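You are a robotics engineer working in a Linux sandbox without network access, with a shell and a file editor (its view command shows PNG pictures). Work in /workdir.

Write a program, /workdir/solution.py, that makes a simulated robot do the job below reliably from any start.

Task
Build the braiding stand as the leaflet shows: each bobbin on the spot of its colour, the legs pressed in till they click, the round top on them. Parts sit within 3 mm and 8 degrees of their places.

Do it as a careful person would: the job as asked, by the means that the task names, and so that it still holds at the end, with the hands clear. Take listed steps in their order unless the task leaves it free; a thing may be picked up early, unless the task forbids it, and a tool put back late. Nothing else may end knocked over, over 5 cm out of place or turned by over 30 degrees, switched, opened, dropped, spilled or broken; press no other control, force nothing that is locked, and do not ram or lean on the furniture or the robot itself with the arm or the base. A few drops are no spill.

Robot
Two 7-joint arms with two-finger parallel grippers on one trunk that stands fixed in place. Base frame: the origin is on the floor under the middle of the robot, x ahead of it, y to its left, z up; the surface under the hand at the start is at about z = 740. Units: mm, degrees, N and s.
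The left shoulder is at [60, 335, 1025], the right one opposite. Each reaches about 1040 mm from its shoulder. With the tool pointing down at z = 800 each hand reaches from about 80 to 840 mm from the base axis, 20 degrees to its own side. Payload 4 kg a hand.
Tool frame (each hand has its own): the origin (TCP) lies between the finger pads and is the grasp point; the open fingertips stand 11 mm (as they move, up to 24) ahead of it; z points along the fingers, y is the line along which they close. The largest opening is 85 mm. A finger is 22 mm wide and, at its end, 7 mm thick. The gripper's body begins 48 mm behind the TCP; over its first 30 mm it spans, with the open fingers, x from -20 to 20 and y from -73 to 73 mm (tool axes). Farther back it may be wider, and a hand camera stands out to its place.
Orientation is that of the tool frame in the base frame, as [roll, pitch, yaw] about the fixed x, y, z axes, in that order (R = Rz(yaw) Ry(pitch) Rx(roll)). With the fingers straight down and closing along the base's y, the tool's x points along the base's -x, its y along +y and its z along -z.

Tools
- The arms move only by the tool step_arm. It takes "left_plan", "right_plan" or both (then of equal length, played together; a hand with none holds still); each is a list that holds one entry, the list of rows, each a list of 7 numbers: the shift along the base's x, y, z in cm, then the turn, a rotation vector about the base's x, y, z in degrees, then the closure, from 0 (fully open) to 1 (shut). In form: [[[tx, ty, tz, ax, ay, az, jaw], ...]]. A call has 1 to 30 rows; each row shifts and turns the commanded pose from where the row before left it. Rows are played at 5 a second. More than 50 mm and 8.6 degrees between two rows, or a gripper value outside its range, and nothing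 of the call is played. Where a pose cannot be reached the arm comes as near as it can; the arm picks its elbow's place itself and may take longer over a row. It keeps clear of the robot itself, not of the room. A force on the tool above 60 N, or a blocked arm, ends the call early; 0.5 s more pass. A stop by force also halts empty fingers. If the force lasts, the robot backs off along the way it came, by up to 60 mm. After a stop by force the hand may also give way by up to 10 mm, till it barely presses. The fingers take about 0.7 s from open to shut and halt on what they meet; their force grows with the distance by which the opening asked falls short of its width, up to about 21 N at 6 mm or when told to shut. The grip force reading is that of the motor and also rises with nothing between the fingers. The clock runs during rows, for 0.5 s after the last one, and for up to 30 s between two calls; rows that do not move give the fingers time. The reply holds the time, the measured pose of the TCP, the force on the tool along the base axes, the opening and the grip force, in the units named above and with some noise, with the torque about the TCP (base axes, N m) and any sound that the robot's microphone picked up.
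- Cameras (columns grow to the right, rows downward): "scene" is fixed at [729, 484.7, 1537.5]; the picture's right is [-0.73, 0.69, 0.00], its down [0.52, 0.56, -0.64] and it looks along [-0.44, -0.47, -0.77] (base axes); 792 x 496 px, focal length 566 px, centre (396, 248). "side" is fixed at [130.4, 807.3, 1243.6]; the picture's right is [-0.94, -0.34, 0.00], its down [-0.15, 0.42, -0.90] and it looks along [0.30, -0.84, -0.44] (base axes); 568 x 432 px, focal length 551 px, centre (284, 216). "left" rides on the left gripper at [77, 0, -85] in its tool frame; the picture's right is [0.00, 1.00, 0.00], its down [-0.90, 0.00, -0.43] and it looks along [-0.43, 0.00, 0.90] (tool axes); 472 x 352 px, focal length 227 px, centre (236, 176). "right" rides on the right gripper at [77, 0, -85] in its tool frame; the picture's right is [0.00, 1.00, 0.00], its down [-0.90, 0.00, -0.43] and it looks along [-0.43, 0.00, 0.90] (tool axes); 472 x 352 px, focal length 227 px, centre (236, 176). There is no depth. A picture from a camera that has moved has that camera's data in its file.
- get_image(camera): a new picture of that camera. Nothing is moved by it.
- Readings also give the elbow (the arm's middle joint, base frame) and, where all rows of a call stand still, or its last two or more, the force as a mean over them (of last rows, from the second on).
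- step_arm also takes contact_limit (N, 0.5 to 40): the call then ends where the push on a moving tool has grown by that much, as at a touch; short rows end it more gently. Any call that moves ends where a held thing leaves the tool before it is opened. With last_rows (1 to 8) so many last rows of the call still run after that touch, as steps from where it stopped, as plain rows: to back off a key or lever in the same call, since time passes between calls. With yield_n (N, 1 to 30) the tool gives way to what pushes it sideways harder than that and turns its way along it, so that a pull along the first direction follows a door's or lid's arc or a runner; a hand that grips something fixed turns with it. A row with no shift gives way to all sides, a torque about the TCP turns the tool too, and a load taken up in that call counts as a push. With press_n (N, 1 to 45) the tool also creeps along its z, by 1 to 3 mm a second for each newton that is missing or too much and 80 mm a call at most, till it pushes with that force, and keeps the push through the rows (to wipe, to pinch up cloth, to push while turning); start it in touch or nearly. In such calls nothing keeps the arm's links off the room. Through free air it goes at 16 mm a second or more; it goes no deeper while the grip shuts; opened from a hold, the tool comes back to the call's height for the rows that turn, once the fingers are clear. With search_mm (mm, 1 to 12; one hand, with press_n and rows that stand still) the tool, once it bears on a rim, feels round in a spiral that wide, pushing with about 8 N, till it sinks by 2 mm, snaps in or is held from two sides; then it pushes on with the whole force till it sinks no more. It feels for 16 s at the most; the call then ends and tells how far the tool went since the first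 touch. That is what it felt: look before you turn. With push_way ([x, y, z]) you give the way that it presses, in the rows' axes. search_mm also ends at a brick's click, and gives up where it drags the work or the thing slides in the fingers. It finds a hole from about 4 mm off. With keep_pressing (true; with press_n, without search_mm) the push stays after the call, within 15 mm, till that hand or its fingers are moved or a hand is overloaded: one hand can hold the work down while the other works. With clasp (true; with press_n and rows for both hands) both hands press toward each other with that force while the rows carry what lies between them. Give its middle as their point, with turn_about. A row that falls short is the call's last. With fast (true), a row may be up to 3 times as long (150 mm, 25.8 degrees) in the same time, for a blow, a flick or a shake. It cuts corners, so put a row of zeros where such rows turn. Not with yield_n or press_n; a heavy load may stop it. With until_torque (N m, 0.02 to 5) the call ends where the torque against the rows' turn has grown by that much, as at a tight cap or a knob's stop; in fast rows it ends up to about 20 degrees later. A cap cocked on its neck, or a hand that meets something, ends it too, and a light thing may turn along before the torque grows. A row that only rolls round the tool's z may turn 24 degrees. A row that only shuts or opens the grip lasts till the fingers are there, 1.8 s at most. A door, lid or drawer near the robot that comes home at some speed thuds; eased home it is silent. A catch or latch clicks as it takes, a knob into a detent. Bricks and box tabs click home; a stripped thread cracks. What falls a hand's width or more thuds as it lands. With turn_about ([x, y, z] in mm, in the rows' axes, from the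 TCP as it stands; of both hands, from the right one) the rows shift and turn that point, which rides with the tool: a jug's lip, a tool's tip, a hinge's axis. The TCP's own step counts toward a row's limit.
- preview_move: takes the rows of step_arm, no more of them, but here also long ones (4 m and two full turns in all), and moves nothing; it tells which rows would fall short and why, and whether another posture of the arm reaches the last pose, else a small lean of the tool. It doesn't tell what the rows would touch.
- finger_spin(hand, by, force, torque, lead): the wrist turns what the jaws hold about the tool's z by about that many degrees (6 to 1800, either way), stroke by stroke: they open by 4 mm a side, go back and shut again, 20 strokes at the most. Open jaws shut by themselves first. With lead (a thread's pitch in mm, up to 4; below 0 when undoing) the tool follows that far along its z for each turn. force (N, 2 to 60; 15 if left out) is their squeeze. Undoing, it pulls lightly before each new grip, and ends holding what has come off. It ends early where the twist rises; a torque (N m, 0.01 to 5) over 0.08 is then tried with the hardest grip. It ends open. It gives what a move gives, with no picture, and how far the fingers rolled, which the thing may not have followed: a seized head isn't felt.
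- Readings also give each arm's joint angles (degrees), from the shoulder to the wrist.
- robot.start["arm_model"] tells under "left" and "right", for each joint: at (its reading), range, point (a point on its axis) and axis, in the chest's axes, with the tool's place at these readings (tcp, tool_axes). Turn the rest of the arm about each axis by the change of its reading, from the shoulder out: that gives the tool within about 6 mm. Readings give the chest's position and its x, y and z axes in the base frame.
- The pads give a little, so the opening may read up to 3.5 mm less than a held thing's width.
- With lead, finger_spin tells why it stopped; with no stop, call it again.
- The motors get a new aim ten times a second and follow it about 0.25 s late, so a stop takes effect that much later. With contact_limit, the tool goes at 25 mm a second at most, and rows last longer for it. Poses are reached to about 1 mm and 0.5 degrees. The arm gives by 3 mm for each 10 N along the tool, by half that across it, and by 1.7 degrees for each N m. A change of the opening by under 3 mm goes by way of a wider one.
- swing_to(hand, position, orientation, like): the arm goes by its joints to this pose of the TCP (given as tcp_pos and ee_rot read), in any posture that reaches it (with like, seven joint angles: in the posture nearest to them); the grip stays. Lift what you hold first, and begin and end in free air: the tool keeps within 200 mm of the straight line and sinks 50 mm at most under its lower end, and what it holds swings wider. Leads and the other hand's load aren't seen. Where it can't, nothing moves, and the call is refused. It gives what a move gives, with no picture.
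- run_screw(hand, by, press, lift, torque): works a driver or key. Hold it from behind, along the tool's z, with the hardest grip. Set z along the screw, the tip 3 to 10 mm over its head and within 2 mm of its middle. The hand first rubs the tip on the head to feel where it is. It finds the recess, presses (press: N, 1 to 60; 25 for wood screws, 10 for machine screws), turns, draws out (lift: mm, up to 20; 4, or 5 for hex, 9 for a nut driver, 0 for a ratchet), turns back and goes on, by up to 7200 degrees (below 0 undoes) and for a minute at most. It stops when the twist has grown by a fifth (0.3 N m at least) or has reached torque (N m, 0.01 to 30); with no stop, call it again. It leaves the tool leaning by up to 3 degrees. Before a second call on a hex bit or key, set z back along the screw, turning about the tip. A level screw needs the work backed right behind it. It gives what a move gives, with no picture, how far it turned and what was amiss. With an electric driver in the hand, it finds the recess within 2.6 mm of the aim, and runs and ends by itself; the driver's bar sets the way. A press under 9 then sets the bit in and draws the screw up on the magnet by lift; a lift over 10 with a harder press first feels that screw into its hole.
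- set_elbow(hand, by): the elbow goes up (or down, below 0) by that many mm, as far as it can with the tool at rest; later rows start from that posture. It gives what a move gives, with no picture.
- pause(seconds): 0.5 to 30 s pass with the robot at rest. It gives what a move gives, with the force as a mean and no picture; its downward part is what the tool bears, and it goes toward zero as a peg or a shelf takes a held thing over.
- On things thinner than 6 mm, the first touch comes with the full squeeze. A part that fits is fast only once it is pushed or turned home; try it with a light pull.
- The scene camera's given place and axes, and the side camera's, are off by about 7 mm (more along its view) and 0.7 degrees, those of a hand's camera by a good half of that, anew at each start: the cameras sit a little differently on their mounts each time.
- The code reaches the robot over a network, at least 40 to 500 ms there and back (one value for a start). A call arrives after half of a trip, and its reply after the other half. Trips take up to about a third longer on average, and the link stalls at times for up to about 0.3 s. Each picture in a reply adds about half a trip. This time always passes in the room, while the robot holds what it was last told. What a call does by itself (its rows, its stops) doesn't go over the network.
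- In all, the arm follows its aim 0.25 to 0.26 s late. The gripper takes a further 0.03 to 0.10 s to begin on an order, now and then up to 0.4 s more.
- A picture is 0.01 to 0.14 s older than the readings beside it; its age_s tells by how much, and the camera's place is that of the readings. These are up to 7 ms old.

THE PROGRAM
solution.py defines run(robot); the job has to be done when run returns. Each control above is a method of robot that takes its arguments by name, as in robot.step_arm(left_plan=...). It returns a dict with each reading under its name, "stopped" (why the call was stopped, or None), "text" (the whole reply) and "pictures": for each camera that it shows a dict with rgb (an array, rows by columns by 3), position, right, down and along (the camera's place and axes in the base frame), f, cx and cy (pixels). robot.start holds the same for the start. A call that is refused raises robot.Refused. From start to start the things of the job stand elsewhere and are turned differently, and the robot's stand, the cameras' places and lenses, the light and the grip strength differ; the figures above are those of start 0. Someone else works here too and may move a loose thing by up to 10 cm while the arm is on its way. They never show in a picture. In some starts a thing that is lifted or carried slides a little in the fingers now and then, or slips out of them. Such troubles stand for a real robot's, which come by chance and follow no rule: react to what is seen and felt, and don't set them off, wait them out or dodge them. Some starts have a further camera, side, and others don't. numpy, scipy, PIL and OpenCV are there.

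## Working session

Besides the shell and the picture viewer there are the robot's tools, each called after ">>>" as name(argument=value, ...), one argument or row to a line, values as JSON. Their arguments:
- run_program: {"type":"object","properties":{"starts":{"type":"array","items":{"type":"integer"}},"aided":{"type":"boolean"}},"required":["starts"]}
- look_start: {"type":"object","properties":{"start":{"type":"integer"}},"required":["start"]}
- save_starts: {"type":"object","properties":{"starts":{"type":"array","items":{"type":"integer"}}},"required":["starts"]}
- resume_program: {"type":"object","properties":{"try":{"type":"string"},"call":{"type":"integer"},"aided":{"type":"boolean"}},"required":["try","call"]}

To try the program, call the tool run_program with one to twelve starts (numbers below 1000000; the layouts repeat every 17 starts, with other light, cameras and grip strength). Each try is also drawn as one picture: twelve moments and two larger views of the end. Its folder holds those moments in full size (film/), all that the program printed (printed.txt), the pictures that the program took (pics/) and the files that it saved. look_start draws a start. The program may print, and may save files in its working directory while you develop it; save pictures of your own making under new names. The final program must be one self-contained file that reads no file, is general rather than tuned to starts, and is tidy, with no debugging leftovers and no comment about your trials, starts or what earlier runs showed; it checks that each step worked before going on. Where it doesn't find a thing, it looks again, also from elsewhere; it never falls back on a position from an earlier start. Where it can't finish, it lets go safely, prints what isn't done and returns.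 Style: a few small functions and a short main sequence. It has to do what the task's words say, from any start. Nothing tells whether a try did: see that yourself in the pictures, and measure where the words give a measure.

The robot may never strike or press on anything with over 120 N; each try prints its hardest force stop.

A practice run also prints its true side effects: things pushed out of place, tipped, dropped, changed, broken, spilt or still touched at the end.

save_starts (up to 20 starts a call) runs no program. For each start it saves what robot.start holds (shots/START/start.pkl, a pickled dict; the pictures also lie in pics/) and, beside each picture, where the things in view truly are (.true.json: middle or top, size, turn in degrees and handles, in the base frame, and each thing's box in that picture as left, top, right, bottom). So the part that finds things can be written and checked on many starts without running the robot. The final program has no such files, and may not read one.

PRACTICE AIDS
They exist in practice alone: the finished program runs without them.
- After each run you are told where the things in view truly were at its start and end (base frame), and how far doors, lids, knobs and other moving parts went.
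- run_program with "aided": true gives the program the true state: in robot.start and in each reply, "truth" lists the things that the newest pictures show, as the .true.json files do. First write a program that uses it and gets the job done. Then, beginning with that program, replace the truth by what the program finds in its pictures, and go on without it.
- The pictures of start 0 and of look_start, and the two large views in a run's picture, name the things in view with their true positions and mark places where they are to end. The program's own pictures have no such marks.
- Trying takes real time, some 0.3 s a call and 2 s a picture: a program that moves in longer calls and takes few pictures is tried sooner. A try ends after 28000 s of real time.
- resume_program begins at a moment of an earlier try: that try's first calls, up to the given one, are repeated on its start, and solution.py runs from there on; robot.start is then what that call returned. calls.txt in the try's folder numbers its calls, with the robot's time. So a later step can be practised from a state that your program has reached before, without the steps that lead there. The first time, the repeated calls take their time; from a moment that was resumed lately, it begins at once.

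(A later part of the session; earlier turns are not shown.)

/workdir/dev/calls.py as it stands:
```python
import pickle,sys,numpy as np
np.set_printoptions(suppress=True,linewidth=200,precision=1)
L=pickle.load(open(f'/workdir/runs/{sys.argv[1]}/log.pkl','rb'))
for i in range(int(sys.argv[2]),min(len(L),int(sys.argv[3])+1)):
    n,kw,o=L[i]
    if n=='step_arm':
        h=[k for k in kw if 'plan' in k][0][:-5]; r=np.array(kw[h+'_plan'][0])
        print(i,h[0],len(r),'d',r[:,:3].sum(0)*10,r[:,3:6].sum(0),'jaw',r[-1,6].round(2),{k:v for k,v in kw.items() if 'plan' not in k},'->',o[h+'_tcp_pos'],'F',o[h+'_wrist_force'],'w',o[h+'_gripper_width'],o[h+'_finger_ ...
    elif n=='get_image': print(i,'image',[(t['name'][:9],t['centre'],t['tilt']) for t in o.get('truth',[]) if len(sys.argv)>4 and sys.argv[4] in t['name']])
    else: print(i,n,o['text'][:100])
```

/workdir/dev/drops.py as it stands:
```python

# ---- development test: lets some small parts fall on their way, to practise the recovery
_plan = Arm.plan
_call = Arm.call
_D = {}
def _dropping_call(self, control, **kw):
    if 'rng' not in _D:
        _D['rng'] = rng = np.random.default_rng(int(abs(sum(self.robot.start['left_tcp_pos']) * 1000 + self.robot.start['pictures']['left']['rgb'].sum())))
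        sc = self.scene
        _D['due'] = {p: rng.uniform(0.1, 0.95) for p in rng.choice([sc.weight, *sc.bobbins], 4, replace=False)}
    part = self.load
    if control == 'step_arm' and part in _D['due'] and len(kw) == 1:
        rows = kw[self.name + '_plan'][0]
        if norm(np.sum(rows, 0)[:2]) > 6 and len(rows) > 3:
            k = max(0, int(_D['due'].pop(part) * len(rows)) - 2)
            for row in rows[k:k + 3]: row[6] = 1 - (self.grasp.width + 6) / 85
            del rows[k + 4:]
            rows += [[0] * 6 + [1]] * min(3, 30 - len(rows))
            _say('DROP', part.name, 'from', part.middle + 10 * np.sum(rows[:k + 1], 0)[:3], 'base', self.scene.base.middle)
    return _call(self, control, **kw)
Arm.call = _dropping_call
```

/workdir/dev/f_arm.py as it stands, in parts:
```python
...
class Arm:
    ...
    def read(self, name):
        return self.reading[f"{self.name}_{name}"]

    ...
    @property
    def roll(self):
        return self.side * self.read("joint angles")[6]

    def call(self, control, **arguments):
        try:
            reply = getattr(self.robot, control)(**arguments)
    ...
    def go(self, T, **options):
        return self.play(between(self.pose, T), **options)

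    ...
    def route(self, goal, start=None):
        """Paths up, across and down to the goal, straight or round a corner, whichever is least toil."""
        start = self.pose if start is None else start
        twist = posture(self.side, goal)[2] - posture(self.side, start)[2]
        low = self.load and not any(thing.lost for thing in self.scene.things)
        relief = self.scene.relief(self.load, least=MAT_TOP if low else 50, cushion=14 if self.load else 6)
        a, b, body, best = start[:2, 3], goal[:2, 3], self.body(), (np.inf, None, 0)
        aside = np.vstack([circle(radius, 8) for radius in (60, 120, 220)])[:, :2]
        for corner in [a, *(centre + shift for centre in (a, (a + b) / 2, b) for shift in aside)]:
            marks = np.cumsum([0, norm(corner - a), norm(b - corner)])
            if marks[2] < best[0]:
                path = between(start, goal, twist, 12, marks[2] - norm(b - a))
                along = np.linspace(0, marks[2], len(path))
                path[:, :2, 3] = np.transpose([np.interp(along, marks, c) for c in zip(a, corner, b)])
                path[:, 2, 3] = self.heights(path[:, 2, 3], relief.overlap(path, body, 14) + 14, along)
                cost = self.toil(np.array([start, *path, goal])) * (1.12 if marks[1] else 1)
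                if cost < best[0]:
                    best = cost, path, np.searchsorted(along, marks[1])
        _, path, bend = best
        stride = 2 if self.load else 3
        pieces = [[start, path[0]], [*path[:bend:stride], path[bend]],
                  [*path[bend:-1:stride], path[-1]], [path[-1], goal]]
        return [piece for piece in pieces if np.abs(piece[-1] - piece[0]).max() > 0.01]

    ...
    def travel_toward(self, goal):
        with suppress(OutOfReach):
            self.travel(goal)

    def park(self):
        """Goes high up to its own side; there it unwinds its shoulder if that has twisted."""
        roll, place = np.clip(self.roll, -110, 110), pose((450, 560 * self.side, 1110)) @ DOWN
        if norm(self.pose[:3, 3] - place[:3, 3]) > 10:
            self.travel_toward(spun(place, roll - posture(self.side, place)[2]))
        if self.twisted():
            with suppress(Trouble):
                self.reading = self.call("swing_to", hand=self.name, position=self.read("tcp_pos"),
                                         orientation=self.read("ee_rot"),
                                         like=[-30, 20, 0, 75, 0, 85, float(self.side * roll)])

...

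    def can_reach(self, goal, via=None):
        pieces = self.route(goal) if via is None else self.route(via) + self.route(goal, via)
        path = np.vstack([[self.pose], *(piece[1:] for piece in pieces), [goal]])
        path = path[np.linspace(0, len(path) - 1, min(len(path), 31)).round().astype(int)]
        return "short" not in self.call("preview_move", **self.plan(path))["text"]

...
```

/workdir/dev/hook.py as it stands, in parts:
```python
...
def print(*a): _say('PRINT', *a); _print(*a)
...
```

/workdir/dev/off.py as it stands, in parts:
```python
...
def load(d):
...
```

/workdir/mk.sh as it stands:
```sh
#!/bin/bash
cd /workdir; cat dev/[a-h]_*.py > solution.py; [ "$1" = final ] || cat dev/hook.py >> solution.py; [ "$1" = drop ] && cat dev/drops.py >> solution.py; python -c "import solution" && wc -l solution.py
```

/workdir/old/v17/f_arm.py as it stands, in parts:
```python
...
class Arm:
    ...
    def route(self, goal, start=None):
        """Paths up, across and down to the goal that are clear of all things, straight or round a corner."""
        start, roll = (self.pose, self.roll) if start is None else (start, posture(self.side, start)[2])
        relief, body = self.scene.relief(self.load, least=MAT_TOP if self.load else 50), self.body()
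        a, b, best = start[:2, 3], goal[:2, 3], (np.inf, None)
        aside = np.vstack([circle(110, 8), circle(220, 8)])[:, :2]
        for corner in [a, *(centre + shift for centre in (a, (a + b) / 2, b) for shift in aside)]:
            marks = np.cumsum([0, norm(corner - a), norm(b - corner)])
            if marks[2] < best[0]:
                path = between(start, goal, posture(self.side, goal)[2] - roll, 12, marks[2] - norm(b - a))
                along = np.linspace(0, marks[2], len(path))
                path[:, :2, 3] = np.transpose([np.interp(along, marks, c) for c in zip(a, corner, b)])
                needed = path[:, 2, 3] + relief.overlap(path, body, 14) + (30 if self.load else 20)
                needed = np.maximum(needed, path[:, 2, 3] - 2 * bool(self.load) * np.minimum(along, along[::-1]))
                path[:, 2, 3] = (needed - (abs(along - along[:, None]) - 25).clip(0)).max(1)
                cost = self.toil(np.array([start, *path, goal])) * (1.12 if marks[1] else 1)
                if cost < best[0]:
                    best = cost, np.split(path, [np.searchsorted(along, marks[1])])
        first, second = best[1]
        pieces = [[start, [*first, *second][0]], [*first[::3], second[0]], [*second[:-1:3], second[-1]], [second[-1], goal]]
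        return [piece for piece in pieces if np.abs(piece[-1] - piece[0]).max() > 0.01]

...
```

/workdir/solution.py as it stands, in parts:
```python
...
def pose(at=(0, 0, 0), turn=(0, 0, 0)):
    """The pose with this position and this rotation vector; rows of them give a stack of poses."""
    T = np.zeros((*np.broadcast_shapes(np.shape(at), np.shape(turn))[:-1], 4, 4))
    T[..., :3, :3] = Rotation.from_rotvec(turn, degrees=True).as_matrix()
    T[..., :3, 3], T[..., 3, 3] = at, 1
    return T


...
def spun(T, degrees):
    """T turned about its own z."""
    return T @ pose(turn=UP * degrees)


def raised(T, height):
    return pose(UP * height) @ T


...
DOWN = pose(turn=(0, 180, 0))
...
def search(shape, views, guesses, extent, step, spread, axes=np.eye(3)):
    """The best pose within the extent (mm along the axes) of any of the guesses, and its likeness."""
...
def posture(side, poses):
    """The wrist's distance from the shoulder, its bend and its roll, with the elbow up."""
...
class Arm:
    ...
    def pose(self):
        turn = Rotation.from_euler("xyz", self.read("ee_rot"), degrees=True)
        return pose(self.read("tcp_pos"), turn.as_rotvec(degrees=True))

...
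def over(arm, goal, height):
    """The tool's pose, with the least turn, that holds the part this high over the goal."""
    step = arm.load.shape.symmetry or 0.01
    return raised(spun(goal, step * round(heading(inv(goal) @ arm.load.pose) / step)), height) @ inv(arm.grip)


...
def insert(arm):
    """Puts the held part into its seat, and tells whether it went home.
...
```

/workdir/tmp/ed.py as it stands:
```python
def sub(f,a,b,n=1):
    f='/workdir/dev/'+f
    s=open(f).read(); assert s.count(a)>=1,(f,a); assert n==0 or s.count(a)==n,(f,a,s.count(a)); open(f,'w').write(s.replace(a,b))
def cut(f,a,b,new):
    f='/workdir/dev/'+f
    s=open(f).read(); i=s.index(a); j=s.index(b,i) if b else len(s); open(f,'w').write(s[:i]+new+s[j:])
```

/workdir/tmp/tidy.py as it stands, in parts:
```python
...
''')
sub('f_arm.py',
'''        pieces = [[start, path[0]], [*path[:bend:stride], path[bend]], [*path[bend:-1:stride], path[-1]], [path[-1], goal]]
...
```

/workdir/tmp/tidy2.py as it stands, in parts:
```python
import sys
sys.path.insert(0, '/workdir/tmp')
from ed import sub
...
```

```bash
cd /workdir && cat runs/025_start144/trace.txt | cut -c1-260 | head -24; python dev/calls.py 025_start144 1 16 | cut -c1-230; python - <<'EOF'
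import pickle
L=pickle.load(open('/workdir/runs/025_start144/log.pkl','rb'))
s=L[0][2]
print({k:v for k,v in s.items() if k not in('pictures','text','arm_model','truth')})
for i in (2,3,4,14,69,70): print(i, L[i][2]['text'][:900]); print()
EOF
```

```text
[2 4s p0]    > left hand out of reach, approached as far as the arm can: row 7 (row 7: joint 6, 7 at its end (1 is at the shoulder); short by 3.0 mm and 3.0 degrees) {} [[0.6, -0.8, -0.4]]
[3 4s p0]    > left hand out of reach, approached as far as the arm can: row 1 (row 1: joint 6, 7 at its end (1 is at the shoulder); short by 5.0 mm and 5.0 degrees) {} [[0.0, -0.1, 0.8]]
[4 5s p0]    > left hand out of reach, approached as far as the arm can: row 1 (row 1: joint 6, 7 at its end (1 is at the shoulder); short by 6.0 mm and 5.0 degrees) {} [[0.0, 1.3, 0.1]]
[5 6s p0]    > left hand out of reach, approached as far as the arm can: row 1 (row 1: joint 6, 7 at its end (1 is at the shoulder); short by 5.0 mm and 5.0 degrees) {} [[-0.5, -0.7, -0.1]]
[6 7s p0]    > left hand out of reach, approached as far as the arm can: row 1 (row 1: joint 6, 7 at its end (1 is at the shoulder); short by 6.0 mm and 4.0 degrees) {} [[-0.4, 0.3, 1.0]]
[7 8s p0]    > left hand out of reach, approached as far as the arm can: row 1 (row 1: joint 6, 7 at its end (1 is at the shoulder); short by 6.0 mm and 4.0 degrees) {} [[0.1, -0.3, 0.5]]
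[8 8s p0]    > left hand out of reach, approached as far as the arm can: row 1 (row 1: joint 6, 7 at its end (1 is at the shoulder); short by 6.0 mm and 4.0 degrees) {} [[-0.9, 0.7, 0.3]]
[9 9s p0]    > left hand out of reach, approached as far as the arm can: row 1 (row 1: joint 6, 7 at its end (1 is at the shoulder); short by 7.0 mm and 4.0 degrees) {} [[-0.6, -0.6, -1.4]]
[10 10s p0]    > left hand out of reach, approached as far as the arm can: row 1 (row 1: joint 6, 7 at its end (1 is at the shoulder); short by 6.0 mm and 4.0 degrees) {} [[0.5, 0.3, 0.5]]
[11 11s p0]    > left hand out of reach, approached as far as the arm can: row 1 (row 1: joint 6, 7 at its end (1 is at the shoulder); short by 7.0 mm and 4.0 degrees) {} [[0.7, 0.0, 0.1]]
[12 12s p0]    > left hand out of reach, approached as far as the arm can: row 1 (row 1: joint 6, 7 at its end (1 is at the shoulder); short by 6.0 mm and 4.0 degrees) {} [[-0.1, -0.4, 0.1]]
[13 13s p0]    > left hand out of reach, approached as far as the arm can: row 1 (row 1: joint 6, 7 at its end (1 is at the shoulder); short by 7.0 mm and 4.0 degrees) {} [[1.2, 0.1, 0.4]]
[14 13s p0] SWING left [[-46.6, 59.7, -118.9, 84.4, 59.4, 117.0, 175.9], [-46.6, 59.7, -118.9, 84.4, 59.4, 117.0, 175.9]] time_s: 13.4 left_tcp_pos: [462.1, 376.9, 1083.0] left_ee_ro
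[28 33s p4]    > left hand out of reach, approached as far as the arm can: row 1 (row 1: joint 6, 7 at its end (1 is at the shoulder); short by 8.0 mm and 7.0 degrees) {} [[0.1, -0.2, -0.7]]
[29 34s p4]    > left hand out of reach, approached as far as the arm can: row 1 (row 1: joint 6, 7 at its end (1 is at the shoulder); short by 7.0 mm and 7.0 degrees) {} [[0.6, -0.1, 0.5]]
[30 35s p4]    > left hand out of reach, approached as far as the arm can: row 1 (row 1: joint 6, 7 at its end (1 is at the shoulder); short by 7.0 mm and 7.0 degrees) {} [[0.2, 0.1, 0.6]]
[31 36s p4]    > left hand out of reach, approached as far as the arm can: row 1 (row 1: joint 6, 7 at its end (1 is at the shoulder); short by 8.0 mm and 7.0 degrees) {} [[-0.1, -0.4, 0.7]]
[32 37s p4]    > left hand out of reach, approached as far as the arm can: row 1 (row 1: joint 6, 7 at its end (1 is at the shoulder); short by 8.0 mm and 7.0 degrees) {} [[0.6, 0.3, -0.1]]
[33 38s p4]    > left hand out of reach, approached as far as the arm can: row 1 (row 1: joint 6, 7 at its end (1 is at the shoulder); short by 9.0 mm and 6.0 degrees) {} [[-0.1, 0.1, 0.6]]
[34 38s p4]    > left hand out of reach, approached as far as the arm can: row 1 (row 1: joint 6, 7 at its end (1 is at the shoulder); short by 9.0 mm and 6.0 degrees) {} [[0.7, 0.7, 0.4]]
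[35 39s p4]    > left hand out of reach, approached as far as the arm can: row 1 (row 1: joint 6, 7 at its end (1 is at the shoulder); short by 9.0 mm and 6.0 degrees) {} [[-0.3, 0.5, 0.6]]
[36 40s p4]    > left hand out of reach, approached as far as the arm can: row 1 (row 1: joint 6, 7 at its end (1 is at the shoulder); short by 8.0 mm and 6.0 degrees) {} [[-0.2, 0.6, 0.3]]
[37 41s p4]    > left hand out of reach, approached as far as the arm can: row 1 (row 1: joint 6, 7 at its end (1 is at the shoulder); short by 9.0 mm and 6.0 degrees) {} [[0.1, 0.6, -0.4]]
[38 42s p4]    > left hand out of reach, approached as far as the arm can: row 1 (row 1: joint 6, 7 at its end (1 is at the shoulder); short by 9.0 mm and 6.0 degrees) {} [[0.0, 0.7, -0.2]]
1 l 2 d [0.  0.  2.5] [0. 0. 0.] jaw 0.0 {} -> [471.0, 339.9, 1082.1] F [0.2, 0.4, 0.3] w 85.2 0.0 t 1.5  []
2 l 30 d [-16.8 175.7  24.3] [   0.2    0.1 -207.6] jaw 0.0 {} -> [466.8, 379.0, 1086.7] F [0.6, -0.8, -0.4] w 85.2 0.1 t 3.5  []
3 l 30 d [-16.  172.9  23.3] [   0.2    0.1 -203.4] jaw 0.0 {} -> [466.2, 378.2, 1085.8] F [0.0, -0.1, 0.8] w 85.2 0.1 t 4.3  []
4 l 30 d [-15.4 173.7  24.2] [   0.4    0.3 -203. ] jaw 0.0 {} -> [466.3, 378.7, 1086.0] F [0.0, 1.3, 0.1] w 85.2 0.1 t 5.1  []
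5 l 30 d [-15.5 173.2  24. ] [   0.3    0.3 -203.1] jaw 0.0 {} -> [465.4, 378.1, 1085.3] F [-0.5, -0.7, -0.1] w 85.2 0.0 t 6.0  []
6 l 30 d [-14.6 173.8  24.7] [   0.3    0.3 -202.6] jaw 0.0 {} -> [464.8, 377.9, 1085.1] F [-0.4, 0.3, 1.0] w 85.2 0.0 t 6.8  []
7 l 30 d [-14.  174.   24.9] [   0.3    0.3 -202.6] jaw 0.0 {} -> [464.4, 378.1, 1085.0] F [0.1, -0.3, 0.5] w 85.2 0.1 t 7.6  []
8 l 30 d [-13.6 173.8  25. ] [  -0.     0.7 -202.1] jaw 0.0 {} -> [463.8, 377.1, 1083.8] F [-0.9, 0.7, 0.3] w 85.2 0.1 t 8.4  []
9 l 30 d [-13.  174.8  26.2] [   0.     0.7 -202.1] jaw 0.0 {} -> [463.8, 377.1, 1083.7] F [-0.6, -0.6, -1.4] w 85.2 0.0 t 9.3  []
10 l 30 d [-13.  174.8  26.3] [   0.     0.7 -202.1] jaw 0.0 {} -> [462.9, 377.7, 1083.8] F [0.5, 0.3, 0.5] w 85.2 0.0 t 10.1  []
11 l 30 d [-12.1 174.2  26.2] [   0.3    0.9 -201.7] jaw 0.0 {} -> [462.9, 377.6, 1084.1] F [0.7, 0.0, 0.1] w 85.2 0.1 t 10.9  []
12 l 30 d [-12.1 174.3  25.9] [   0.3    1.  -201.7] jaw 0.0 {} -> [462.1, 376.9, 1083.0] F [-0.1, -0.4, 0.1] w 85.2 0.0 t 11.7  []
13 l 30 d [-11.3 175.   27. ] [   0.3    1.  -201.7] jaw 0.0 {} -> [462.1, 376.9, 1083.0] F [1.2, 0.1, 0.4] w 85.2 0.1 t 12.6  []
14 swing_to time_s: 13.4
left_tcp_pos: [462.1, 376.9, 1083.0]
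left_ee_rot: [179.4, 0.7, 130.8]
left_wrist_force:
15 r 2 d [0.  0.  0.3] [0. 0. 0.] jaw 0.0 {} -> [449.1, -98.6, 1059.1] F [-0.2, -0.3, -0.4] w 85.2 0.1 t 14.5  []
16 r 13 d [-155.9 -274.5    5.4] [  4.4  -6.3 -81. ] jaw 0.0 {} -> [292.2, -373.6, 1066.1] F [1.1, 0.3, -0.7] w 85.2 0.0 t 17.7  []
{'stopped': None, 'time_s': 0.0, 'left_tcp_pos': [471.0, 339.8, 1079.4], 'left_ee_rot': [180.0, 0.1, -179.9], 'left_wrist_force': [-0.1, 0.8, 0.7], 'left_moment': [-0.01, 0.0, -0.03], 'left_gripper_width': 85.2, 'left_finger_force': 0.0, 'left_joint angles': [-48.3, 35.2, -84.0, 82.9, 35.0, 92.3, 147.1], 'left_elbow': [207.5, 513.2, 1371.6], 'right_tcp_pos': [449.1, -98.7, 1059.1], 'right_ee_rot': [-180.0, 0.0, -180.0], 'right_wrist_force': [-0.1, 0.9, -0.2], 'right_moment': [0.0, -0.03, 0.02], 'right_gripper_width': 85.2, 'right_finger_force': 0.1, 'right_joint angles': [14.4, 21.8, -24.3, 79.1, 8.9, 81.0, 141.5], 'right_elbow': [210.8, -295.9, 1418.0], 'chest position': [-0.1, 0.1, 1024.8], 'chest axes': [[1.0, 0.0004, 0.0], [-0.0004, 1.0, 0.0], [0.0, 0.0, 1.0]]}
2 time_s: 3.5
left_tcp_pos: [466.8, 379.0, 1086.7]
left_ee_rot: [180.0, 0.1, 132.9]
left_wrist_force: [0.6, -0.8, -0.4]
left_moment: [-0.02, 0.02, -0.02]
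left_gripper_width: 85.2
left_finger_force: 0.1
left_joint angles: [-46.0, 59.2, -117.7, 82.2, 59.2, 117.5, 175.4]
left_elbow: [297.7, 598.2, 1246.0]
left hand out of reach, approached as far as the arm can: row 7 (row 7: joint 6, 7 at its end (1 is at the shoulder); short by 3.0 mm and 3.0 degrees)
right_tcp_pos: [449.1, -98.7, 1059.2]
right_ee_rot: [-180.0, 0.0, -180.0]
right_wrist_force: [0.0, 0.6, 0.6]
right_moment: [-0.01, -0.01, 0.0]
right_gripper_width: 85.2
right_finger_force: 0.0
right_joint angles: [14.4, 21.7, -24.3, 79.1, 8.9, 81.0, 141.5]
right_elbow: [211.0, -300.2, 1417.0]
left joints allow a turn about the tool's z of: [0.0, -360.0]
chest position: [-0.1, 0.1, 1024.8]
chest axes: [[1.0, 0.0, 0.0], [0.0, 1.0, 0.0], [0.0, 0.

3 time_s: 4.3
left_tcp_pos: [466.2, 378.2, 1085.8]
left_ee_rot: [179.9, 0.4, 132.5]
left_wrist_force: [0.0, -0.1, 0.8]
left_moment: [0.02, 0.0, -0.03]
left_gripper_width: 85.2
left_finger_force: 0.1
left_joint angles: [-46.3, 59.3, -117.9, 82.7, 59.2, 117.2, 175.5]
left_elbow: [299.1, 601.8, 1244.5]
left hand out of reach, approached as far as the arm can: row 1 (row 1: joint 6, 7 at its end (1 is at the shoulder); short by 5.0 mm and 5.0 degrees)
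right_tcp_pos: [449.1, -98.7, 1059.0]
right_ee_rot: [-180.0, 0.0, -180.0]
right_wrist_force: [0.4, 0.1, 0.1]
right_moment: [0.0, 0.05, -0.01]
right_gripper_width: 85.2
right_finger_force: 0.0
right_joint angles: [14.4, 21.8, -24.3, 79.0, 8.9, 81.0, 141.5]
right_elbow: [208.8, -295.3, 1416.2]
left joints allow a turn about the tool's z of: [0.0, -360.0]
chest position: [-0.1, 0.0, 1024.8]
chest axes: [[1.0, 0.0, 0.0], [0.0, 1.0, 0.0001], [0.0, -0.

4 time_s: 5.1
left_tcp_pos: [466.3, 378.7, 1086.0]
left_ee_rot: [179.8, 0.3, 132.6]
left_wrist_force: [0.0, 1.3, 0.1]
left_moment: [0.0, 0.03, 0.0]
left_gripper_width: 85.2
left_finger_force: 0.1
left_joint angles: [-46.3, 59.2, -117.8, 82.6, 59.2, 117.3, 175.5]
left_elbow: [296.3, 598.9, 1247.8]
left hand out of reach, approached as far as the arm can: row 1 (row 1: joint 6, 7 at its end (1 is at the shoulder); short by 6.0 mm and 5.0 degrees)
right_tcp_pos: [449.1, -98.7, 1059.1]
right_ee_rot: [-180.0, 0.0, -180.0]
right_wrist_force: [-0.1, -0.2, 0.1]
right_moment: [-0.01, 0.02, -0.01]
right_gripper_width: 85.2
right_finger_force: 0.1
right_joint angles: [14.4, 21.8, -24.3, 79.0, 8.9, 81.0, 141.5]
right_elbow: [208.8, -297.5, 1419.3]
left joints allow a turn about the tool's z of: [0.0, -360.0]
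chest position: [-0.1, 0.1, 1024.8]
chest axes: [[1.0, 0.0, 0.0], [0.0, 1.0, 0.0], [0.0, 0.0, 

14 time_s: 13.4
left_tcp_pos: [462.1, 376.9, 1083.0]
left_ee_rot: [179.4, 0.7, 130.8]
left_wrist_force: [-0.5, -0.5, 0.2]
left_moment: [0.02, 0.02, 0.02]
left_gripper_width: 85.2
left_finger_force: 0.0
left_joint angles: [-46.6, 59.7, -118.9, 84.4, 59.4, 117.0, 175.9]
left_elbow: [297.2, 602.1, 1241.5]
right_tcp_pos: [449.1, -98.6, 1059.1]
right_ee_rot: [-180.0, 0.0, -180.0]
right_wrist_force: [-0.3, 0.4, 0.6]
right_moment: [-0.01, -0.01, 0.01]
right_gripper_width: 85.2
right_finger_force: 0.1
right_joint angles: [14.4, 21.8, -24.3, 79.0, 8.9, 81.0, 141.5]
right_elbow: [208.8, -297.5, 1419.3]
chest position: [-0.1, 0.1, 1024.8]
chest axes: [[1.0, 0.0, 0.0], [0.0, 1.0, 0.0], [0.0, 0.0, 1.0]]

69 time_s: 93.0
left_tcp_pos: [377.4, 370.6, 1073.9]
left_ee_rot: [178.5, -4.6, 21.6]
left_wrist_force: [-0.2, 0.8, -0.4]
left_moment: [0.03, -0.01, 0.0]
left_gripper_width: 85.2
left_finger_force: 0.1
left_joint angles: [118.9, 5.0, 134.8, 104.7, 175.3, -74.2, 175.4]
left_elbow: [51.8, 286.2, 1444.8]
left hand out of reach, approached as far as the arm can: row 15 (row 15: joint 5, 7 at its end (1 is at the shoulder); short by 2.0 mm and 3.0 degrees)
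right_tcp_pos: [450.3, -560.0, 1109.8]
right_ee_rot: [179.9, -0.3, 79.9]
right_wrist_force: [-0.4, -0.2, 0.3]
right_moment: [0.03, 0.01, -0.03]
right_gripper_width: 85.2
right_finger_force: 0.0
right_joint angles: [-27.0, 19.1, 5.9, 71.4, -2.2, 89.5, 112.5]
right_elbow: [180.7, -395.8, 1423.2]
left joints allow a turn about the tool's z of: [0.0, -360.0]
chest position: [-0.1, 0.1, 1024.8]
chest axes: [[1.0, 0.0, 0.0], [0.0, 1.0, 0.0], [0.0, 0

70 time_s: 93.8
left_tcp_pos: [378.2, 369.8, 1073.8]
left_ee_rot: [178.5, -4.6, 21.6]
left_wrist_force: [0.0, -0.4, -0.2]
left_moment: [0.01, -0.01, -0.02]
left_gripper_width: 85.2
left_finger_force: 0.0
left_joint angles: [118.9, 4.9, 134.5, 104.6, 175.3, -74.1, 175.2]
left_elbow: [56.0, 285.9, 1442.5]
left hand out of reach, approached as far as the arm can: row 1 (row 1: joint 5, 7 at its end (1 is at the shoulder); short by 4.0 mm and 5.0 degrees)
right_tcp_pos: [450.3, -560.0, 1109.9]
right_ee_rot: [179.9, -0.3, 79.9]
right_wrist_force: [0.3, -0.2, -0.1]
right_moment: [-0.02, -0.02, -0.01]
right_gripper_width: 85.2
right_finger_force: 0.0
right_joint angles: [-27.0, 19.1, 5.9, 71.5, -2.2, 89.5, 112.5]
right_elbow: [180.7, -395.8, 1423.2]
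left joints allow a turn about the tool's z of: [0.0, -360.0]
chest position: [-0.1, 0.1, 1024.8]
chest axes: [[1.0, 0.0, 0.0], [0.0, 1.0, 0.0], [0.0,
```

```bash
cd /workdir && ./mk.sh final >/dev/null && cat > tmp/postures.py <<'EOF'
import pickle,glob,re,sys,numpy as np
sys.path.insert(0,'/workdir')
import solution as S
from scipy.spatial.transform import Rotation
np.set_printoptions(suppress=True,linewidth=200,precision=0)
st={}
for f in glob.glob('shots/*/start.pkl'):
    st[int(f.split('/')[1])]=pickle.load(open(f,'rb'))
import os,json
cache='tmp/start_cache.pkl'
C=pickle.load(open(cache,'rb')) if os.path.exists(cache) else {}
for f in glob.glob('runs/*_start*/log.pkl'):
    n=int(re.search(r'start(\d+)',f)[1])
    if n not in st and n not in C:
        try: s=pickle.load(open(f,'rb'))[0][2]
        except Exception: continue
        if s.get('time_s')==0: C[n]={k:v for k,v in s.items() if k not in ('pictures',)}
pickle.dump(C,open(cache,'wb'))
st={**C,**st}
rows=[]
for n,s in sorted(st.items()):
    for h,side in (('left',1),('right',-1)):
        T=S.pose(s[h+'_tcp_pos'],Rotation.from_euler('xyz',s[h+'_ee_rot'],degrees=True).as_rotvec(degrees=True))
        m=S.posture(side,T)[2]; j=np.array(s[h+'_joint angles'])
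        rows.append((n,side,*s[h+'_tcp_pos'],*j,m,side*j[6]))
R=np.array(rows)
print(len(st),'starts')
for side in (1,-1):
    r=R[R[:,1]==side]
    print(side,'min',r.min(0)[2:]); print(side,'max',r.max(0)[2:])
odd=R[(abs(R[:,7])>55)|(abs(R[:,-1]-R[:,-2])>40)]
print(odd)
EOF
python tmp/postures.py
```

```text
74 starts
1 min [ 296.  109. 1022.  -52.  -42.  -91.   74.  -29.   74. -159. -180. -159.]
1 max [ 532.  586. 1131.  134.   44.   86.   93.   43.   98.  174.  180.  174.]
-1 min [ 373. -280. 1022.  -40.   14.  -82.   69.    0.   77.  135. -172. -149.]
-1 max [ 526.  -44. 1130.   41.   34.   -1.   89.   33.   93.  149. -137. -135.]
[[   3.   -1.  486. -244. 1025.  -30.   33.  -68.   87.   31.   81.  140. -168. -140.]
 [   4.   -1.  470. -274. 1038.  -38.   32.  -74.   89.   31.   83.  142. -172. -142.]
 [   6.    1.  500.  378. 1083.   31.   24.   58.   79.  -20.   88. -154. -174. -154.]
 [   9.    1.  437.  324. 1066.  -52.   35.  -91.   91.   35.   90.  141.  178.  141.]
 [  14.    1.  463.  345. 1058.   47.   22.   71.   91.  -21.   82. -155. -179. -155.]
 [  15.    1.  445.  397. 1060.   37.   17.   63.   93.  -15.   80. -153. -171. -153.]
 [  16.   -1.  486. -244. 1023.  -30.   33.  -68.   87.   31.   81.  140. -168. -140.]
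 [  20.   -1.  483. -249. 1077.  -30.   30.  -68.   80.   28.   88.  144. -169. -144.]
 [  26.    1.  509.  366. 1022.   37.   31.   68.   87.  -29.   81. -148. -176. -148.]
 [  33.   -1.  474. -267. 1086.  -36.   34.  -81.   81.   33.   93.  140. -171. -140.]
 [  34.    1.  471.  270. 1059.  -37.   32.  -75.   85.   30.   86.  142.  171.  142.]
 [  34.   -1.  505. -201. 1023.  -17.   32.  -56.   82.   27.   80.  141. -163. -141.]
 [  49.    1.  527.  328. 1036.   34.   28.   55.   82.  -23.   82. -159.  179. -159.]
 [  56.   -1.  492. -231. 1038.  -23.   30.  -59.   83.   25.   81.  144. -167. -144.]
 [  57.    1.  495.  385. 1070.   32.   24.   61.   82.  -21.   86. -152. -173. -152.]
 [  67.   -1.  500. -213. 1036.  -22.   33.  -62.   81.   29.   83.  140. -165. -140.]
 [  71.   -1.  466. -280. 1073.  -40.   34.  -82.   84.   33.   90.  140. -172. -140.]
 [  74.    1.  465.  282. 1099.  134.  -38.   86.   84.   38.   98.  136.  172.  136.]
 [  77.    1.  455.  298. 1096.  130.  -36.   85.   86.   37.   96.  138.  175.  138.]
 [  78.    1.  465.  282. 1086.  -38.   28.  -73.   82.   27.   89.  147.  172.  147.]
 [  83.    1.  457.  293. 1062.  -43.   30.  -77.   88.   29.   86.  146.  174.  146.]
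 [  91.    1.  471.  272. 1101.  -34.   26.  -66.   79.   23.   90.  150.  171.  150.]
 [  94.    1.  466.  280. 1047.  134.  -42.   86.   91.   41.   91.  132.  172.  132.]
 [  97.    1.  505.  299. 1071.  -30.   28.  -56.   78.   22.   86.  156.  175.  156.]
 [ 105.    1.  430.  164. 1096.  -17.   22.  -61.   81.   19.   88.  137.  155.  137.]
 [ 105.   -1.  472. -269. 1067.  -37.   34.  -80.   84.   33.   89.  140. -171. -140.]
 [ 109.    1.  458.  293. 1096.  -38.   22.  -65.   82.   20.   88.  154.  174.  154.]
 [ 110.    1.  444.  314. 1088.  -48.   25.  -76.   86.   24.   87.  153.  177.  153.]
 [ 113.    1.  504.  373. 1066.   34.   26.   63.   82.  -23.   86. -152. -175. -152.]
 [ 117.    1.  532.  332. 1024.  -39.   44.  -78.   79.   43.   90.  144.  180.  144.]
 [ 120.   -1.  481. -253. 1054.  -29.   28.  -62.   84.   25.   83.  147. -169. -147.]
 [ 133.    1.  380.  259. 1128.  122.  -30.   72.   91.   28.   98.  132.  167.  132.]
 [ 144.    1.  471.  340. 1079.  -48.   35.  -84.   83.   35.   92.  147. -179.  147.]]
```

>>> save_starts(
  starts=[1001,1002,1003,1004,1005,1006,1007,1008,1009,1010,1011,1012,1013,1014,1015,1016,1017,1018,1019,1020],
)

```text
shots/1001: start.pkl, pics/000_scene.true.json, pics/000_right.true.json, pics/000_left.true.json, pics/000_side.true.json
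shots/1002: start.pkl, pics/000_scene.true.json, pics/000_right.true.json, pics/000_left.true.json, pics/000_side.true.json
shots/1003: start.pkl, pics/000_scene.true.json, pics/000_right.true.json, pics/000_left.true.json, pics/000_side.true.json
shots/1004: start.pkl, pics/000_scene.true.json, pics/000_right.true.json, pics/000_left.true.json, pics/000_side.true.json
shots/1005: start.pkl, pics/000_scene.true.json, pics/000_right.true.json, pics/000_left.true.json, pics/000_side.true.json
shots/1006: start.pkl, pics/000_scene.true.json, pics/000_right.true.json, pics/000_left.true.json, pics/000_side.true.json
shots/1007: start.pkl, pics/000_scene.true.json, pics/000_right.true.json, pics/000_left.true.json, pics/000_side.true.json
shots/1008: start.pkl, pics/000_scene.true.json, pics/000_right.true.json, pics/000_left.true.json, pics/000_side.true.json
shots/1009: start.pkl, pics/000_scene.true.json, pics/000_right.true.json, pics/000_left.true.json, pics/000_side.true.json
shots/1010: start.pkl, pics/000_scene.true.json, pics/000_right.true.json, pics/000_left.true.json, pics/000_side.true.json
shots/1011: start.pkl, pics/000_scene.true.json, pics/000_right.true.json, pics/000_left.true.json, pics/000_side.true.json
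shots/1012: start.pkl, pics/000_scene.true.json, pics/000_right.true.json, pics/000_left.true.json, pics/000_side.true.json
shots/1013: start.pkl, pics/000_scene.true.json, pics/000_right.true.json, pics/000_left.true.json, pics/000_side.true.json
shots/1014: start.pkl, pics/000_scene.true.json, pics/000_right.true.json, pics/000_left.true.json, pics/000_side.true.json
shots/1015: start.pkl, pics/000_scene.true.json, pics/000_right.true.json, pics/000_left.true.json, pics/000_side.true.json
shots/1016: start.pkl, pics/000_scene.true.json, pics/000_right.true.json, pics/000_left.true.json, pics/000_side.true.json
shots/1017: start.pkl, pics/000_scene.true.json, pics/000_right.true.json, pics/000_left.true.json, pics/000_side.true.json
shots/1018: start.pkl, pics/000_scene.true.json, pics/000_right.true.json, pics/000_left.true.json, pics/000_side.true.json
shots/1019: start.pkl, pics/000_scene.true.json, pics/000_right.true.json, pics/000_left.true.json, pics/000_side.true.json
shots/1020: start.pkl, pics/000_scene.true.json, pics/000_right.true.json, pics/000_left.true.json, pics/000_side.true.json
```

```bash
cd /workdir && python tmp/postures.py | head -5; python tmp/postures.py | awk '$2>1000 || $1 ~ /^\[10[0-9][0-9]/' ; cat > tmp/rolls.py <<'EOF'
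import pickle,glob,re,sys,numpy as np
sys.path.insert(0,'/workdir')
import solution as S
from scipy.spatial.transform import Rotation
np.set_printoptions(suppress=True,linewidth=200,precision=0)
out=[]
for f in sorted(glob.glob('runs/02[0-3]_start*/log.pkl')+glob.glob('runs/01[6-9]_start*/log.pkl')):
    try: L=pickle.load(open(f,'rb'))
    except Exception as e: continue
    for i,(n,kw,s) in enumerate(L[:1200]):
        if n not in('step_arm','swing_to'): continue
        h=kw.get('hand') or [k for k in kw if 'plan' in k][0][:-5]; side=1 if h=='left' else -1
        T=S.pose(s[h+'_tcp_pos'],Rotation.from_euler('xyz',s[h+'_ee_rot'],degrees=True).as_rotvec(degrees=True))
        p=S.posture(side,T); j=np.array(s[h+'_joint angles'])
        out.append((f.split('/')[1],i,n,side,*s[h+'_tcp_pos'],*j,p[0],p[1],p[2],side*j[6],'out of reach' in s['text']))
pickle.dump(out,open('tmp/rolls.pkl','wb'))
R=np.array([o[3:] for o in out],float)
d=R[:,-2]-R[:,-3]
print(len(R),np.percentile(abs(d),[50,90,99,99.9,100]))
last=None
for o,r,x in zip(out,R,d):
    if abs(x)>60:
        if last!=o[0]: k=0
        last=o[0]; k+=1
        if k<7: print(o[:3],r)
EOF
python tmp/rolls.py
```

```text
94 starts
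1 min [ 296.  109. 1022.  -52.  -42.  -91.   74.  -29.   74. -159. -180. -159.]
1 max [ 532.  586. 1131.  140.   44.   94.   94.   43.   98.  174.  180.  174.]
-1 min [ 373. -280. 1022.  -40.   14.  -82.   69.    0.   76.  135. -172. -150.]
-1 max [ 526.  -32. 1130.   42.   34.   -1.   89.   33.   93.  150. -136. -135.]
94 starts
1 min [ 296.  109. 1022.  -52.  -42.  -91.   74.  -29.   74. -159. -180. -159.]
1 max [ 532.  586. 1131.  140.   44.   94.   94.   43.   98.  174.  180.  174.]
-1 min [ 373. -280. 1022.  -40.   14.  -82.   69.    0.   76.  135. -172. -150.]
-1 max [ 526.  -32. 1130.   42.   34.   -1.   89.   33.   93.  150. -136. -135.]
 [1006.   -1.  486. -244. 1069.  -29.   30.  -67.   80.   28.   87.  143. -168. -143.]
 [1007.   -1.  472. -270. 1051.  -32.   26.  -62.   87.   23.   81.  150. -171. -150.]
 [1009.    1.  505.  372. 1061.   34.   27.   63.   82.  -24.   85. -152. -175. -152.]
 [1010.    1.  480.  256. 1061.  140.  -37.   94.   86.   37.   90.  136.  169.  136.]
 [1012.    1.  460.  289. 1061.  132.  -42.   83.   90.   41.   94.  132.  173.  132.]
 [1013.    1.  463.  285. 1100.  -35.   22.  -62.   81.   20.   88.  155.  173.  155.]
 [1017.    1.  449.  307. 1114.  -47.   32.  -87.   81.   32.   96.  144.  176.  144.]
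 [1018.    1.  455.  298. 1041.  130.  -39.   87.   94.   39.   88.  135.  175.  135.]
 [1019.   -1.  413. -203. 1120.  -28.   17.  -65.   82.   16.   90.  144. -160. -144.]]
15225 [  8.  28. 178. 179. 338.]
('016_start34', 54, 'step_arm') [  -1.  406.  -67.  811.   -2.   38.  -34.  124.    4.    8.   60.  353.   21. -130.  -60.    0.]
('016_start34', 349, 'step_arm') [  -1.  130. -188.  993.   19.  -37.  -42.  134.   -6.   63.  135.  298.   70.  -74. -135.    0.]
('016_start41', 84, 'step_arm') [  -1.  209. -124.  994.  -17.  -33.  -58.  128.  -17.   55.  136.  334.   58.  -76. -136.    0.]
('016_start44', 156, 'step_arm') [  -1.  138.  -58.  995.  -22.  -51.  -63.  119.  -32.   71.  154.  381.   64.  -76. -154.    0.]
('016_start44', 208, 'step_arm') [  -1.  138.  -55.  997.  -20.  -47.  -66.  118.  -29.   69.  148.  384.   64.  -76. -148.    0.]
('016_start44', 245, 'step_arm') [  -1.  136.  -57.  996.  -21.  -49.  -64.  119.  -31.   71.  152.  383.   64.  -76. -152.    0.]
('016_start44', 280, 'step_arm') [  -1.  137.  -56.  992.  -18.  -45.  -68.  119.  -27.   66.  145.  379.   63.  -75. -145.    0.]
('016_start44', 316, 'step_arm') [  -1.  136.  -56.  994.  -20.  -46.  -67.  119.  -29.   68.  148.  382.   64.  -76. -148.    0.]
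('016_start44', 353, 'step_arm') [  -1.  134.  -53.  993.  -22.  -51.  -64.  118.  -33.   72.  153.  384.   64.  -75. -153.    0.]
('016_start47', 221, 'step_arm') [   1.  279.  312. 1011.  122.   37.  160.  137.  -29.   65.  141.  293.   50.   77.  141.    0.]
('016_start47', 222, 'step_arm') [  1. 280. 313. 991. 121.  37. 158. 140. -31.  60. 142. 275.  45.  75. 142.   0.]
('016_start49', 1, 'step_arm') [   1.  527.  327. 1050.   34.   28.   56.   80.  -23.   84. -159.  575.   80.  179. -159.    0.]
('017_start53', 323, 'step_arm') [  1. 351. 128. 938. 116. -38.  91. 146.  58.   4. 176. 246.  41. -38. 176.   0.]
('017_start53', 324, 'step_arm') [  1. 351. 126. 920. 121. -36.  98. 146.  60.   1. 176. 246.  38. -35. 176.   1.]
('017_start56', 73, 'step_arm') [  -1.  457. -118.  812.  -14.   41.  -39.  118.   10.   16.   68.  385.   27. -129.  -68.    0.]
('020_start87', 109, 'step_arm') [   1.  363.  158.  903.  -72.  -25. -105.  142.  -39.    3. -127.  253.   29.  102. -127.    0.]
('020_start87', 110, 'step_arm') [   1.  340.   47.  845.  -82.  -38. -146.  136.  -82.  -23. -169.  296.   44.   14. -169.    0.]
('020_start87', 111, 'step_arm') [   1.  341.   47.  834.  -87.  -38. -153.  136.  -79.  -27. -172.  296.   44.   11. -172.    0.]
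('020_start87', 113, 'step_arm') [   1.  342.   47.  841.  -86.  -37. -152.  135.  -81.  -26. -170.  298.   44.   14. -170.    0.]
('020_start87', 114, 'step_arm') [   1.  340.    6.  841.  -85.  -39. -153.  128.  -96.  -27.   52.  337.   45. -131.   52.    0.]
('020_start87', 115, 'step_arm') [   1.  342.  -15.  840. -101.  -38. -175.  125.  -94.  -41.  175.  357.   45.   -4.  175.    1.]
('021_start109', 69, 'step_arm') [  -1.  398. -117.  821.  -13.   35.  -39.  128.    1.   10.   58.  333.   23. -123.  -58.    0.]
('021_start109', 70, 'step_arm') [  -1.  399. -118.  808.  -12.   38.  -38.  128.    2.    7.   59.  329.   23. -132.  -59.    0.]
('021_start109', 72, 'step_arm') [  -1.  400. -117.  830.  -14.   35.  -40.  127.    1.   11.   58.  335.   24. -120.  -58.    0.]
```

```bash
cd /workdir && cat > tmp/fix1.py <<'EOF'
import sys
sys.path.insert(0, '/workdir/tmp')
from ed import sub, cut
sub('f_arm.py',
'''    def roll(self):
        return self.side * self.read("joint angles")[6]
''',
'''    def roll(self):
        """As posture() has it; past a half turn, the joint tells which way round the wrist has gone."""
        roll = posture(self.side, self.pose)[2]
        return roll + 360 * round((self.side * self.read("joint angles")[6] - roll) / 540)
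''')
sub('f_arm.py',
'''        start = self.pose if start is None else start
        twist = posture(self.side, goal)[2] - posture(self.side, start)[2]
''',
'''        start, roll = (self.pose, self.roll) if start is None else (start, posture(self.side, start)[2])
        twist = posture(self.side, goal)[2] - roll
''')
cut('f_arm.py', '    def park(self):', '    def can_reach(', 
'''    def is_at(self, T):
        return norm(self.pose[:3, 3] - T[:3, 3]) < 10

    def twisted(self):
        """Whether the shoulder has wound up or the wrist has flipped over."""
        joints = self.read("joint angles")
        return abs(joints[2]) > 60 or joints[5] < 0

    def park(self):
        """Goes high up to its own side; by its joints, if they have twisted or don't let it get there."""
        roll, place = np.clip(self.roll, -110, 110), pose((450, 560 * self.side, 1110)) @ DOWN
        place = spun(place, roll - posture(self.side, place)[2])
        if not self.is_at(place):
            self.travel_toward(place)
        if self.twisted() or not self.is_at(place):
            angles = Rotation.from_matrix(place[:3, :3]).as_euler("xyz", degrees=True)
            with suppress(Trouble):
                self.go(raised(self.pose, place[2, 3] - self.pose[2, 3]))
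                self.reading = self.call("swing_to", hand=self.name, position=place[:3, 3].tolist(),
                                         orientation=angles.tolist(),
                                         like=[-30, 20, 0, 75, 0, 85, float(self.side * roll)])

''')
EOF
cat tmp/ed.py; python tmp/fix1.py && ./mk.sh && diff tmp/solution_final_v1.py solution.py | head -80; grep -h SWING runs/02[1-3]*/trace.txt | cut -c1-130 | head -30
```

```text
def sub(f,a,b,n=1):
    f='/workdir/dev/'+f
    s=open(f).read(); assert s.count(a)>=1,(f,a); assert n==0 or s.count(a)==n,(f,a,s.count(a)); open(f,'w').write(s.replace(a,b))
def cut(f,a,b,new):
    f='/workdir/dev/'+f
    s=open(f).read(); i=s.index(a); j=s.index(b,i) if b else len(s); open(f,'w').write(s[:i]+new+s[j:])
1416 solution.py
766c766,768
<         return self.side * self.read("joint angles")[6]
---
>         """As posture() has it; past a half turn, the joint tells which way round the wrist has gone."""
>         roll = posture(self.side, self.pose)[2]
>         return roll + 360 * round((self.side * self.read("joint angles")[6] - roll) / 540)
827,828c829,830
<         start = self.pose if start is None else start
<         twist = posture(self.side, goal)[2] - posture(self.side, start)[2]
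---
>         start, roll = (self.pose, self.roll) if start is None else (start, posture(self.side, start)[2])
>         twist = posture(self.side, goal)[2] - roll
870a873,880
>     def is_at(self, T):
>         return norm(self.pose[:3, 3] - T[:3, 3]) < 10
> 
>     def twisted(self):
>         """Whether the shoulder has wound up or the wrist has flipped over."""
>         joints = self.read("joint angles")
>         return abs(joints[2]) > 60 or joints[5] < 0
> 
872c882
<         """Goes high up to its own side; there it unwinds its shoulder if that has twisted."""
---
>         """Goes high up to its own side; by its joints, if they have twisted or don't let it get there."""
874,876c884,888
<         if norm(self.pose[:3, 3] - place[:3, 3]) > 10:
<             self.travel_toward(spun(place, roll - posture(self.side, place)[2]))
<         if self.twisted():
---
>         place = spun(place, roll - posture(self.side, place)[2])
>         if not self.is_at(place):
>             self.travel_toward(place)
>         if self.twisted() or not self.is_at(place):
>             angles = Rotation.from_matrix(place[:3, :3]).as_euler("xyz", degrees=True)
878,879c890,892
<                 self.reading = self.call("swing_to", hand=self.name, position=self.read("tcp_pos"),
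<                                          orientation=self.read("ee_rot"),
---
>                 self.go(raised(self.pose, place[2, 3] - self.pose[2, 3]))
>                 self.reading = self.call("swing_to", hand=self.name, position=place[:3, 3].tolist(),
>                                          orientation=angles.tolist(),
882,884d894
<     def twisted(self):
<         return abs(self.read("joint angles")[2]) > 60
< 
1328a1339,1416
> 
> 
> # ---- development hook: records every call, traces the steps
> import pickle as _pickle, traceback as _tb, time as _time
> np.set_printoptions(suppress=True, linewidth=200, precision=1)
> _S = {'truth': {}, 'n': 0, 't': 0, 'pics': 0}
> _trace = []
> _print = print
> def _say(*a): _trace.append(' '.join(map(str, (f"[{_S['n']} {_S['t']:.0f}s p{_S['pics']}]", *a))))
> def print(*a): _say('PRINT', *a); _print(*a)
> class _Spy:
>     def __init__(s, robot):
>         s._r, s.start, s.Refused = robot, robot.start, robot.Refused
>         s.log = [('start', {}, robot.start)]
>     def __getattr__(s, name):
>         def call(**kw):
>             try: out = getattr(s._r, name)(**kw)
>             except s.Refused as e:
>                 _say('REFUSED', name, e); raise
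>             s.log.append((name, kw, out)); _S['n'] += 1; _S['t'] = out.get('time_s', _S['t'])
>             if name == 'swing_to': _say('SWING', kw['hand'], [o[2].get(kw['hand'] + '_joint angles') for o in s.log if kw['hand'] + '_joint angles' in o[2]][-2:], out['text'][:60].replace(chr(10), ' '))
>             if name == 'get_image': _S['pics'] += 1; _S['truth'] = out.get('truth', [])
>             else:
>                 odd = [l for l in out['text'].split('\n') if any(w in l for w in ("heard", "stopped", "short", "out of reach", "felt", "search", "sank"))]
>                 if odd: _say('   >', ' | '.join(l.split('; the commanded')[0].replace('the force on the tool changed by as much as was asked', 'touch')[:170] for l in odd), {k: v for k, v in kw.items() if 'plan' not in k}, [out.get(k[:-4] + 'wrist_force') for k in kw if 'plan' in k])
>             return out
>         return call
> def _err(thing):
>     if thing.pose is None: return ''
>     key = thing.name.split()[0]
>     c = apply(thing.pose, thing.shape.middle)
>     tt = [t for t in _S['truth'] if key in t['name']]
>     tilt = angle(thing.pose[:3, 2], UP)
[19 39s p4] SWING right [[-67.9, 35.6, -74.8, 69.6, 34.7, 98.1, 61.6], [-33.1, 19.5, -4.0, 71.0, 1.7, 89.4, 89.3]] time_s: 39.4 le
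[34 71s p8] SWING right [[-65.7, 31.7, -65.9, 69.4, 28.9, 95.9, 85.1], [-32.0, 19.6, -2.2, 70.7, 1.0, 90.0, 108.5]] time_s: 71.0 l
[419 728s p102] SWING right [[-64.4, 30.0, -61.3, 69.6, 26.2, 94.7, 83.2], [-32.1, 19.7, -2.3, 70.6, 1.1, 90.1, 104.6]] time_s: 72
[43 68s p12] SWING left [[-67.3, 33.5, -70.3, 69.7, 31.2, 96.9, 71.2], [-33.1, 19.7, -3.5, 70.9, 1.2, 90.1, 96.3]] time_s: 68.4 le
[170 280s p49] SWING right [[-69.4, 39.2, -83.0, 69.9, 39.7, 101.4, 67.1], [-32.6, 19.3, -2.8, 71.2, 0.9, 89.9, 99.5]] time_s: 280
[212 386s p61] SWING left [[10.0, 30.7, 73.6, 72.9, -29.4, 97.0, -82.9], [-29.2, 19.7, 2.7, 71.2, -1.2, 89.9, -108.4]] time_s: 386
[227 420s p65] SWING right [[-66.3, 31.4, -65.2, 69.2, 27.9, 95.7, 87.6], [-32.8, 19.8, -2.1, 70.2, 0.4, 90.6, 110.6]] time_s: 420
[284 559s p81] SWING right [[-65.7, 31.1, -65.1, 69.2, 28.5, 95.9, 87.3], [-32.0, 19.4, -2.0, 70.5, 1.2, 90.1, 110.3]] time_s: 558
[327 655s p93] SWING right [[-66.0, 30.7, -65.3, 70.3, 27.9, 95.0, 86.8], [-31.2, 18.9, -1.3, 71.6, 0.7, 89.6, 110.1]] time_s: 654
[370 754s p105] SWING right [[-65.3, 30.7, -63.4, 69.7, 27.3, 94.7, 88.1], [-32.5, 19.6, -2.5, 70.8, 0.8, 89.7, 110.5]] time_s: 75
[154 275s p41] SWING right [[5.3, 25.6, 60.2, 72.9, -22.4, 93.5, 82.9], [-33.0, 19.3, -3.2, 71.3, 0.6, 89.4, 62.0]] time_s: 275.1 
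[94 260s p28] SWING left [[-65.2, 30.5, -63.3, 69.8, 26.9, 94.8, 87.7], [-32.3, 19.4, -2.5, 71.1, 0.7, 89.7, 109.8]] time_s: 259.6
[160 329s p42] SWING right [[8.6, 29.0, 69.4, 72.3, -27.4, 95.9, -76.3], [-29.4, 19.6, 2.2, 70.8, -1.0, 89.6, -99.9]] time_s: 329.
[29 52s p8] SWING right [[-65.7, 30.4, -63.9, 70.3, 27.3, 94.6, 86.7], [-32.3, 19.0, -2.4, 71.6, 0.8, 89.3, 109.2]] time_s: 52.2 l
[417 670s p107] SWING right [[-173.9, -33.1, -104.8, 69.9, -32.1, 99.0, 140.9], [-32.3, 19.0, -2.4, 71.4, 1.1, 89.5, 110.0]] time_
[80 164s p24] SWING right [[5.5, 25.9, 61.1, 72.3, -22.6, 94.3, 131.4], [-31.9, 19.3, -1.7, 70.9, 0.7, 89.9, 110.4]] time_s: 164.4
[3 12s p0] SWING left [[107.3, -31.9, 106.9, 73.0, 30.6, 95.6, 85.8], [-31.1, 19.0, -0.7, 71.6, 0.3, 89.3, 110.3]] time_s: 12.1 le
```

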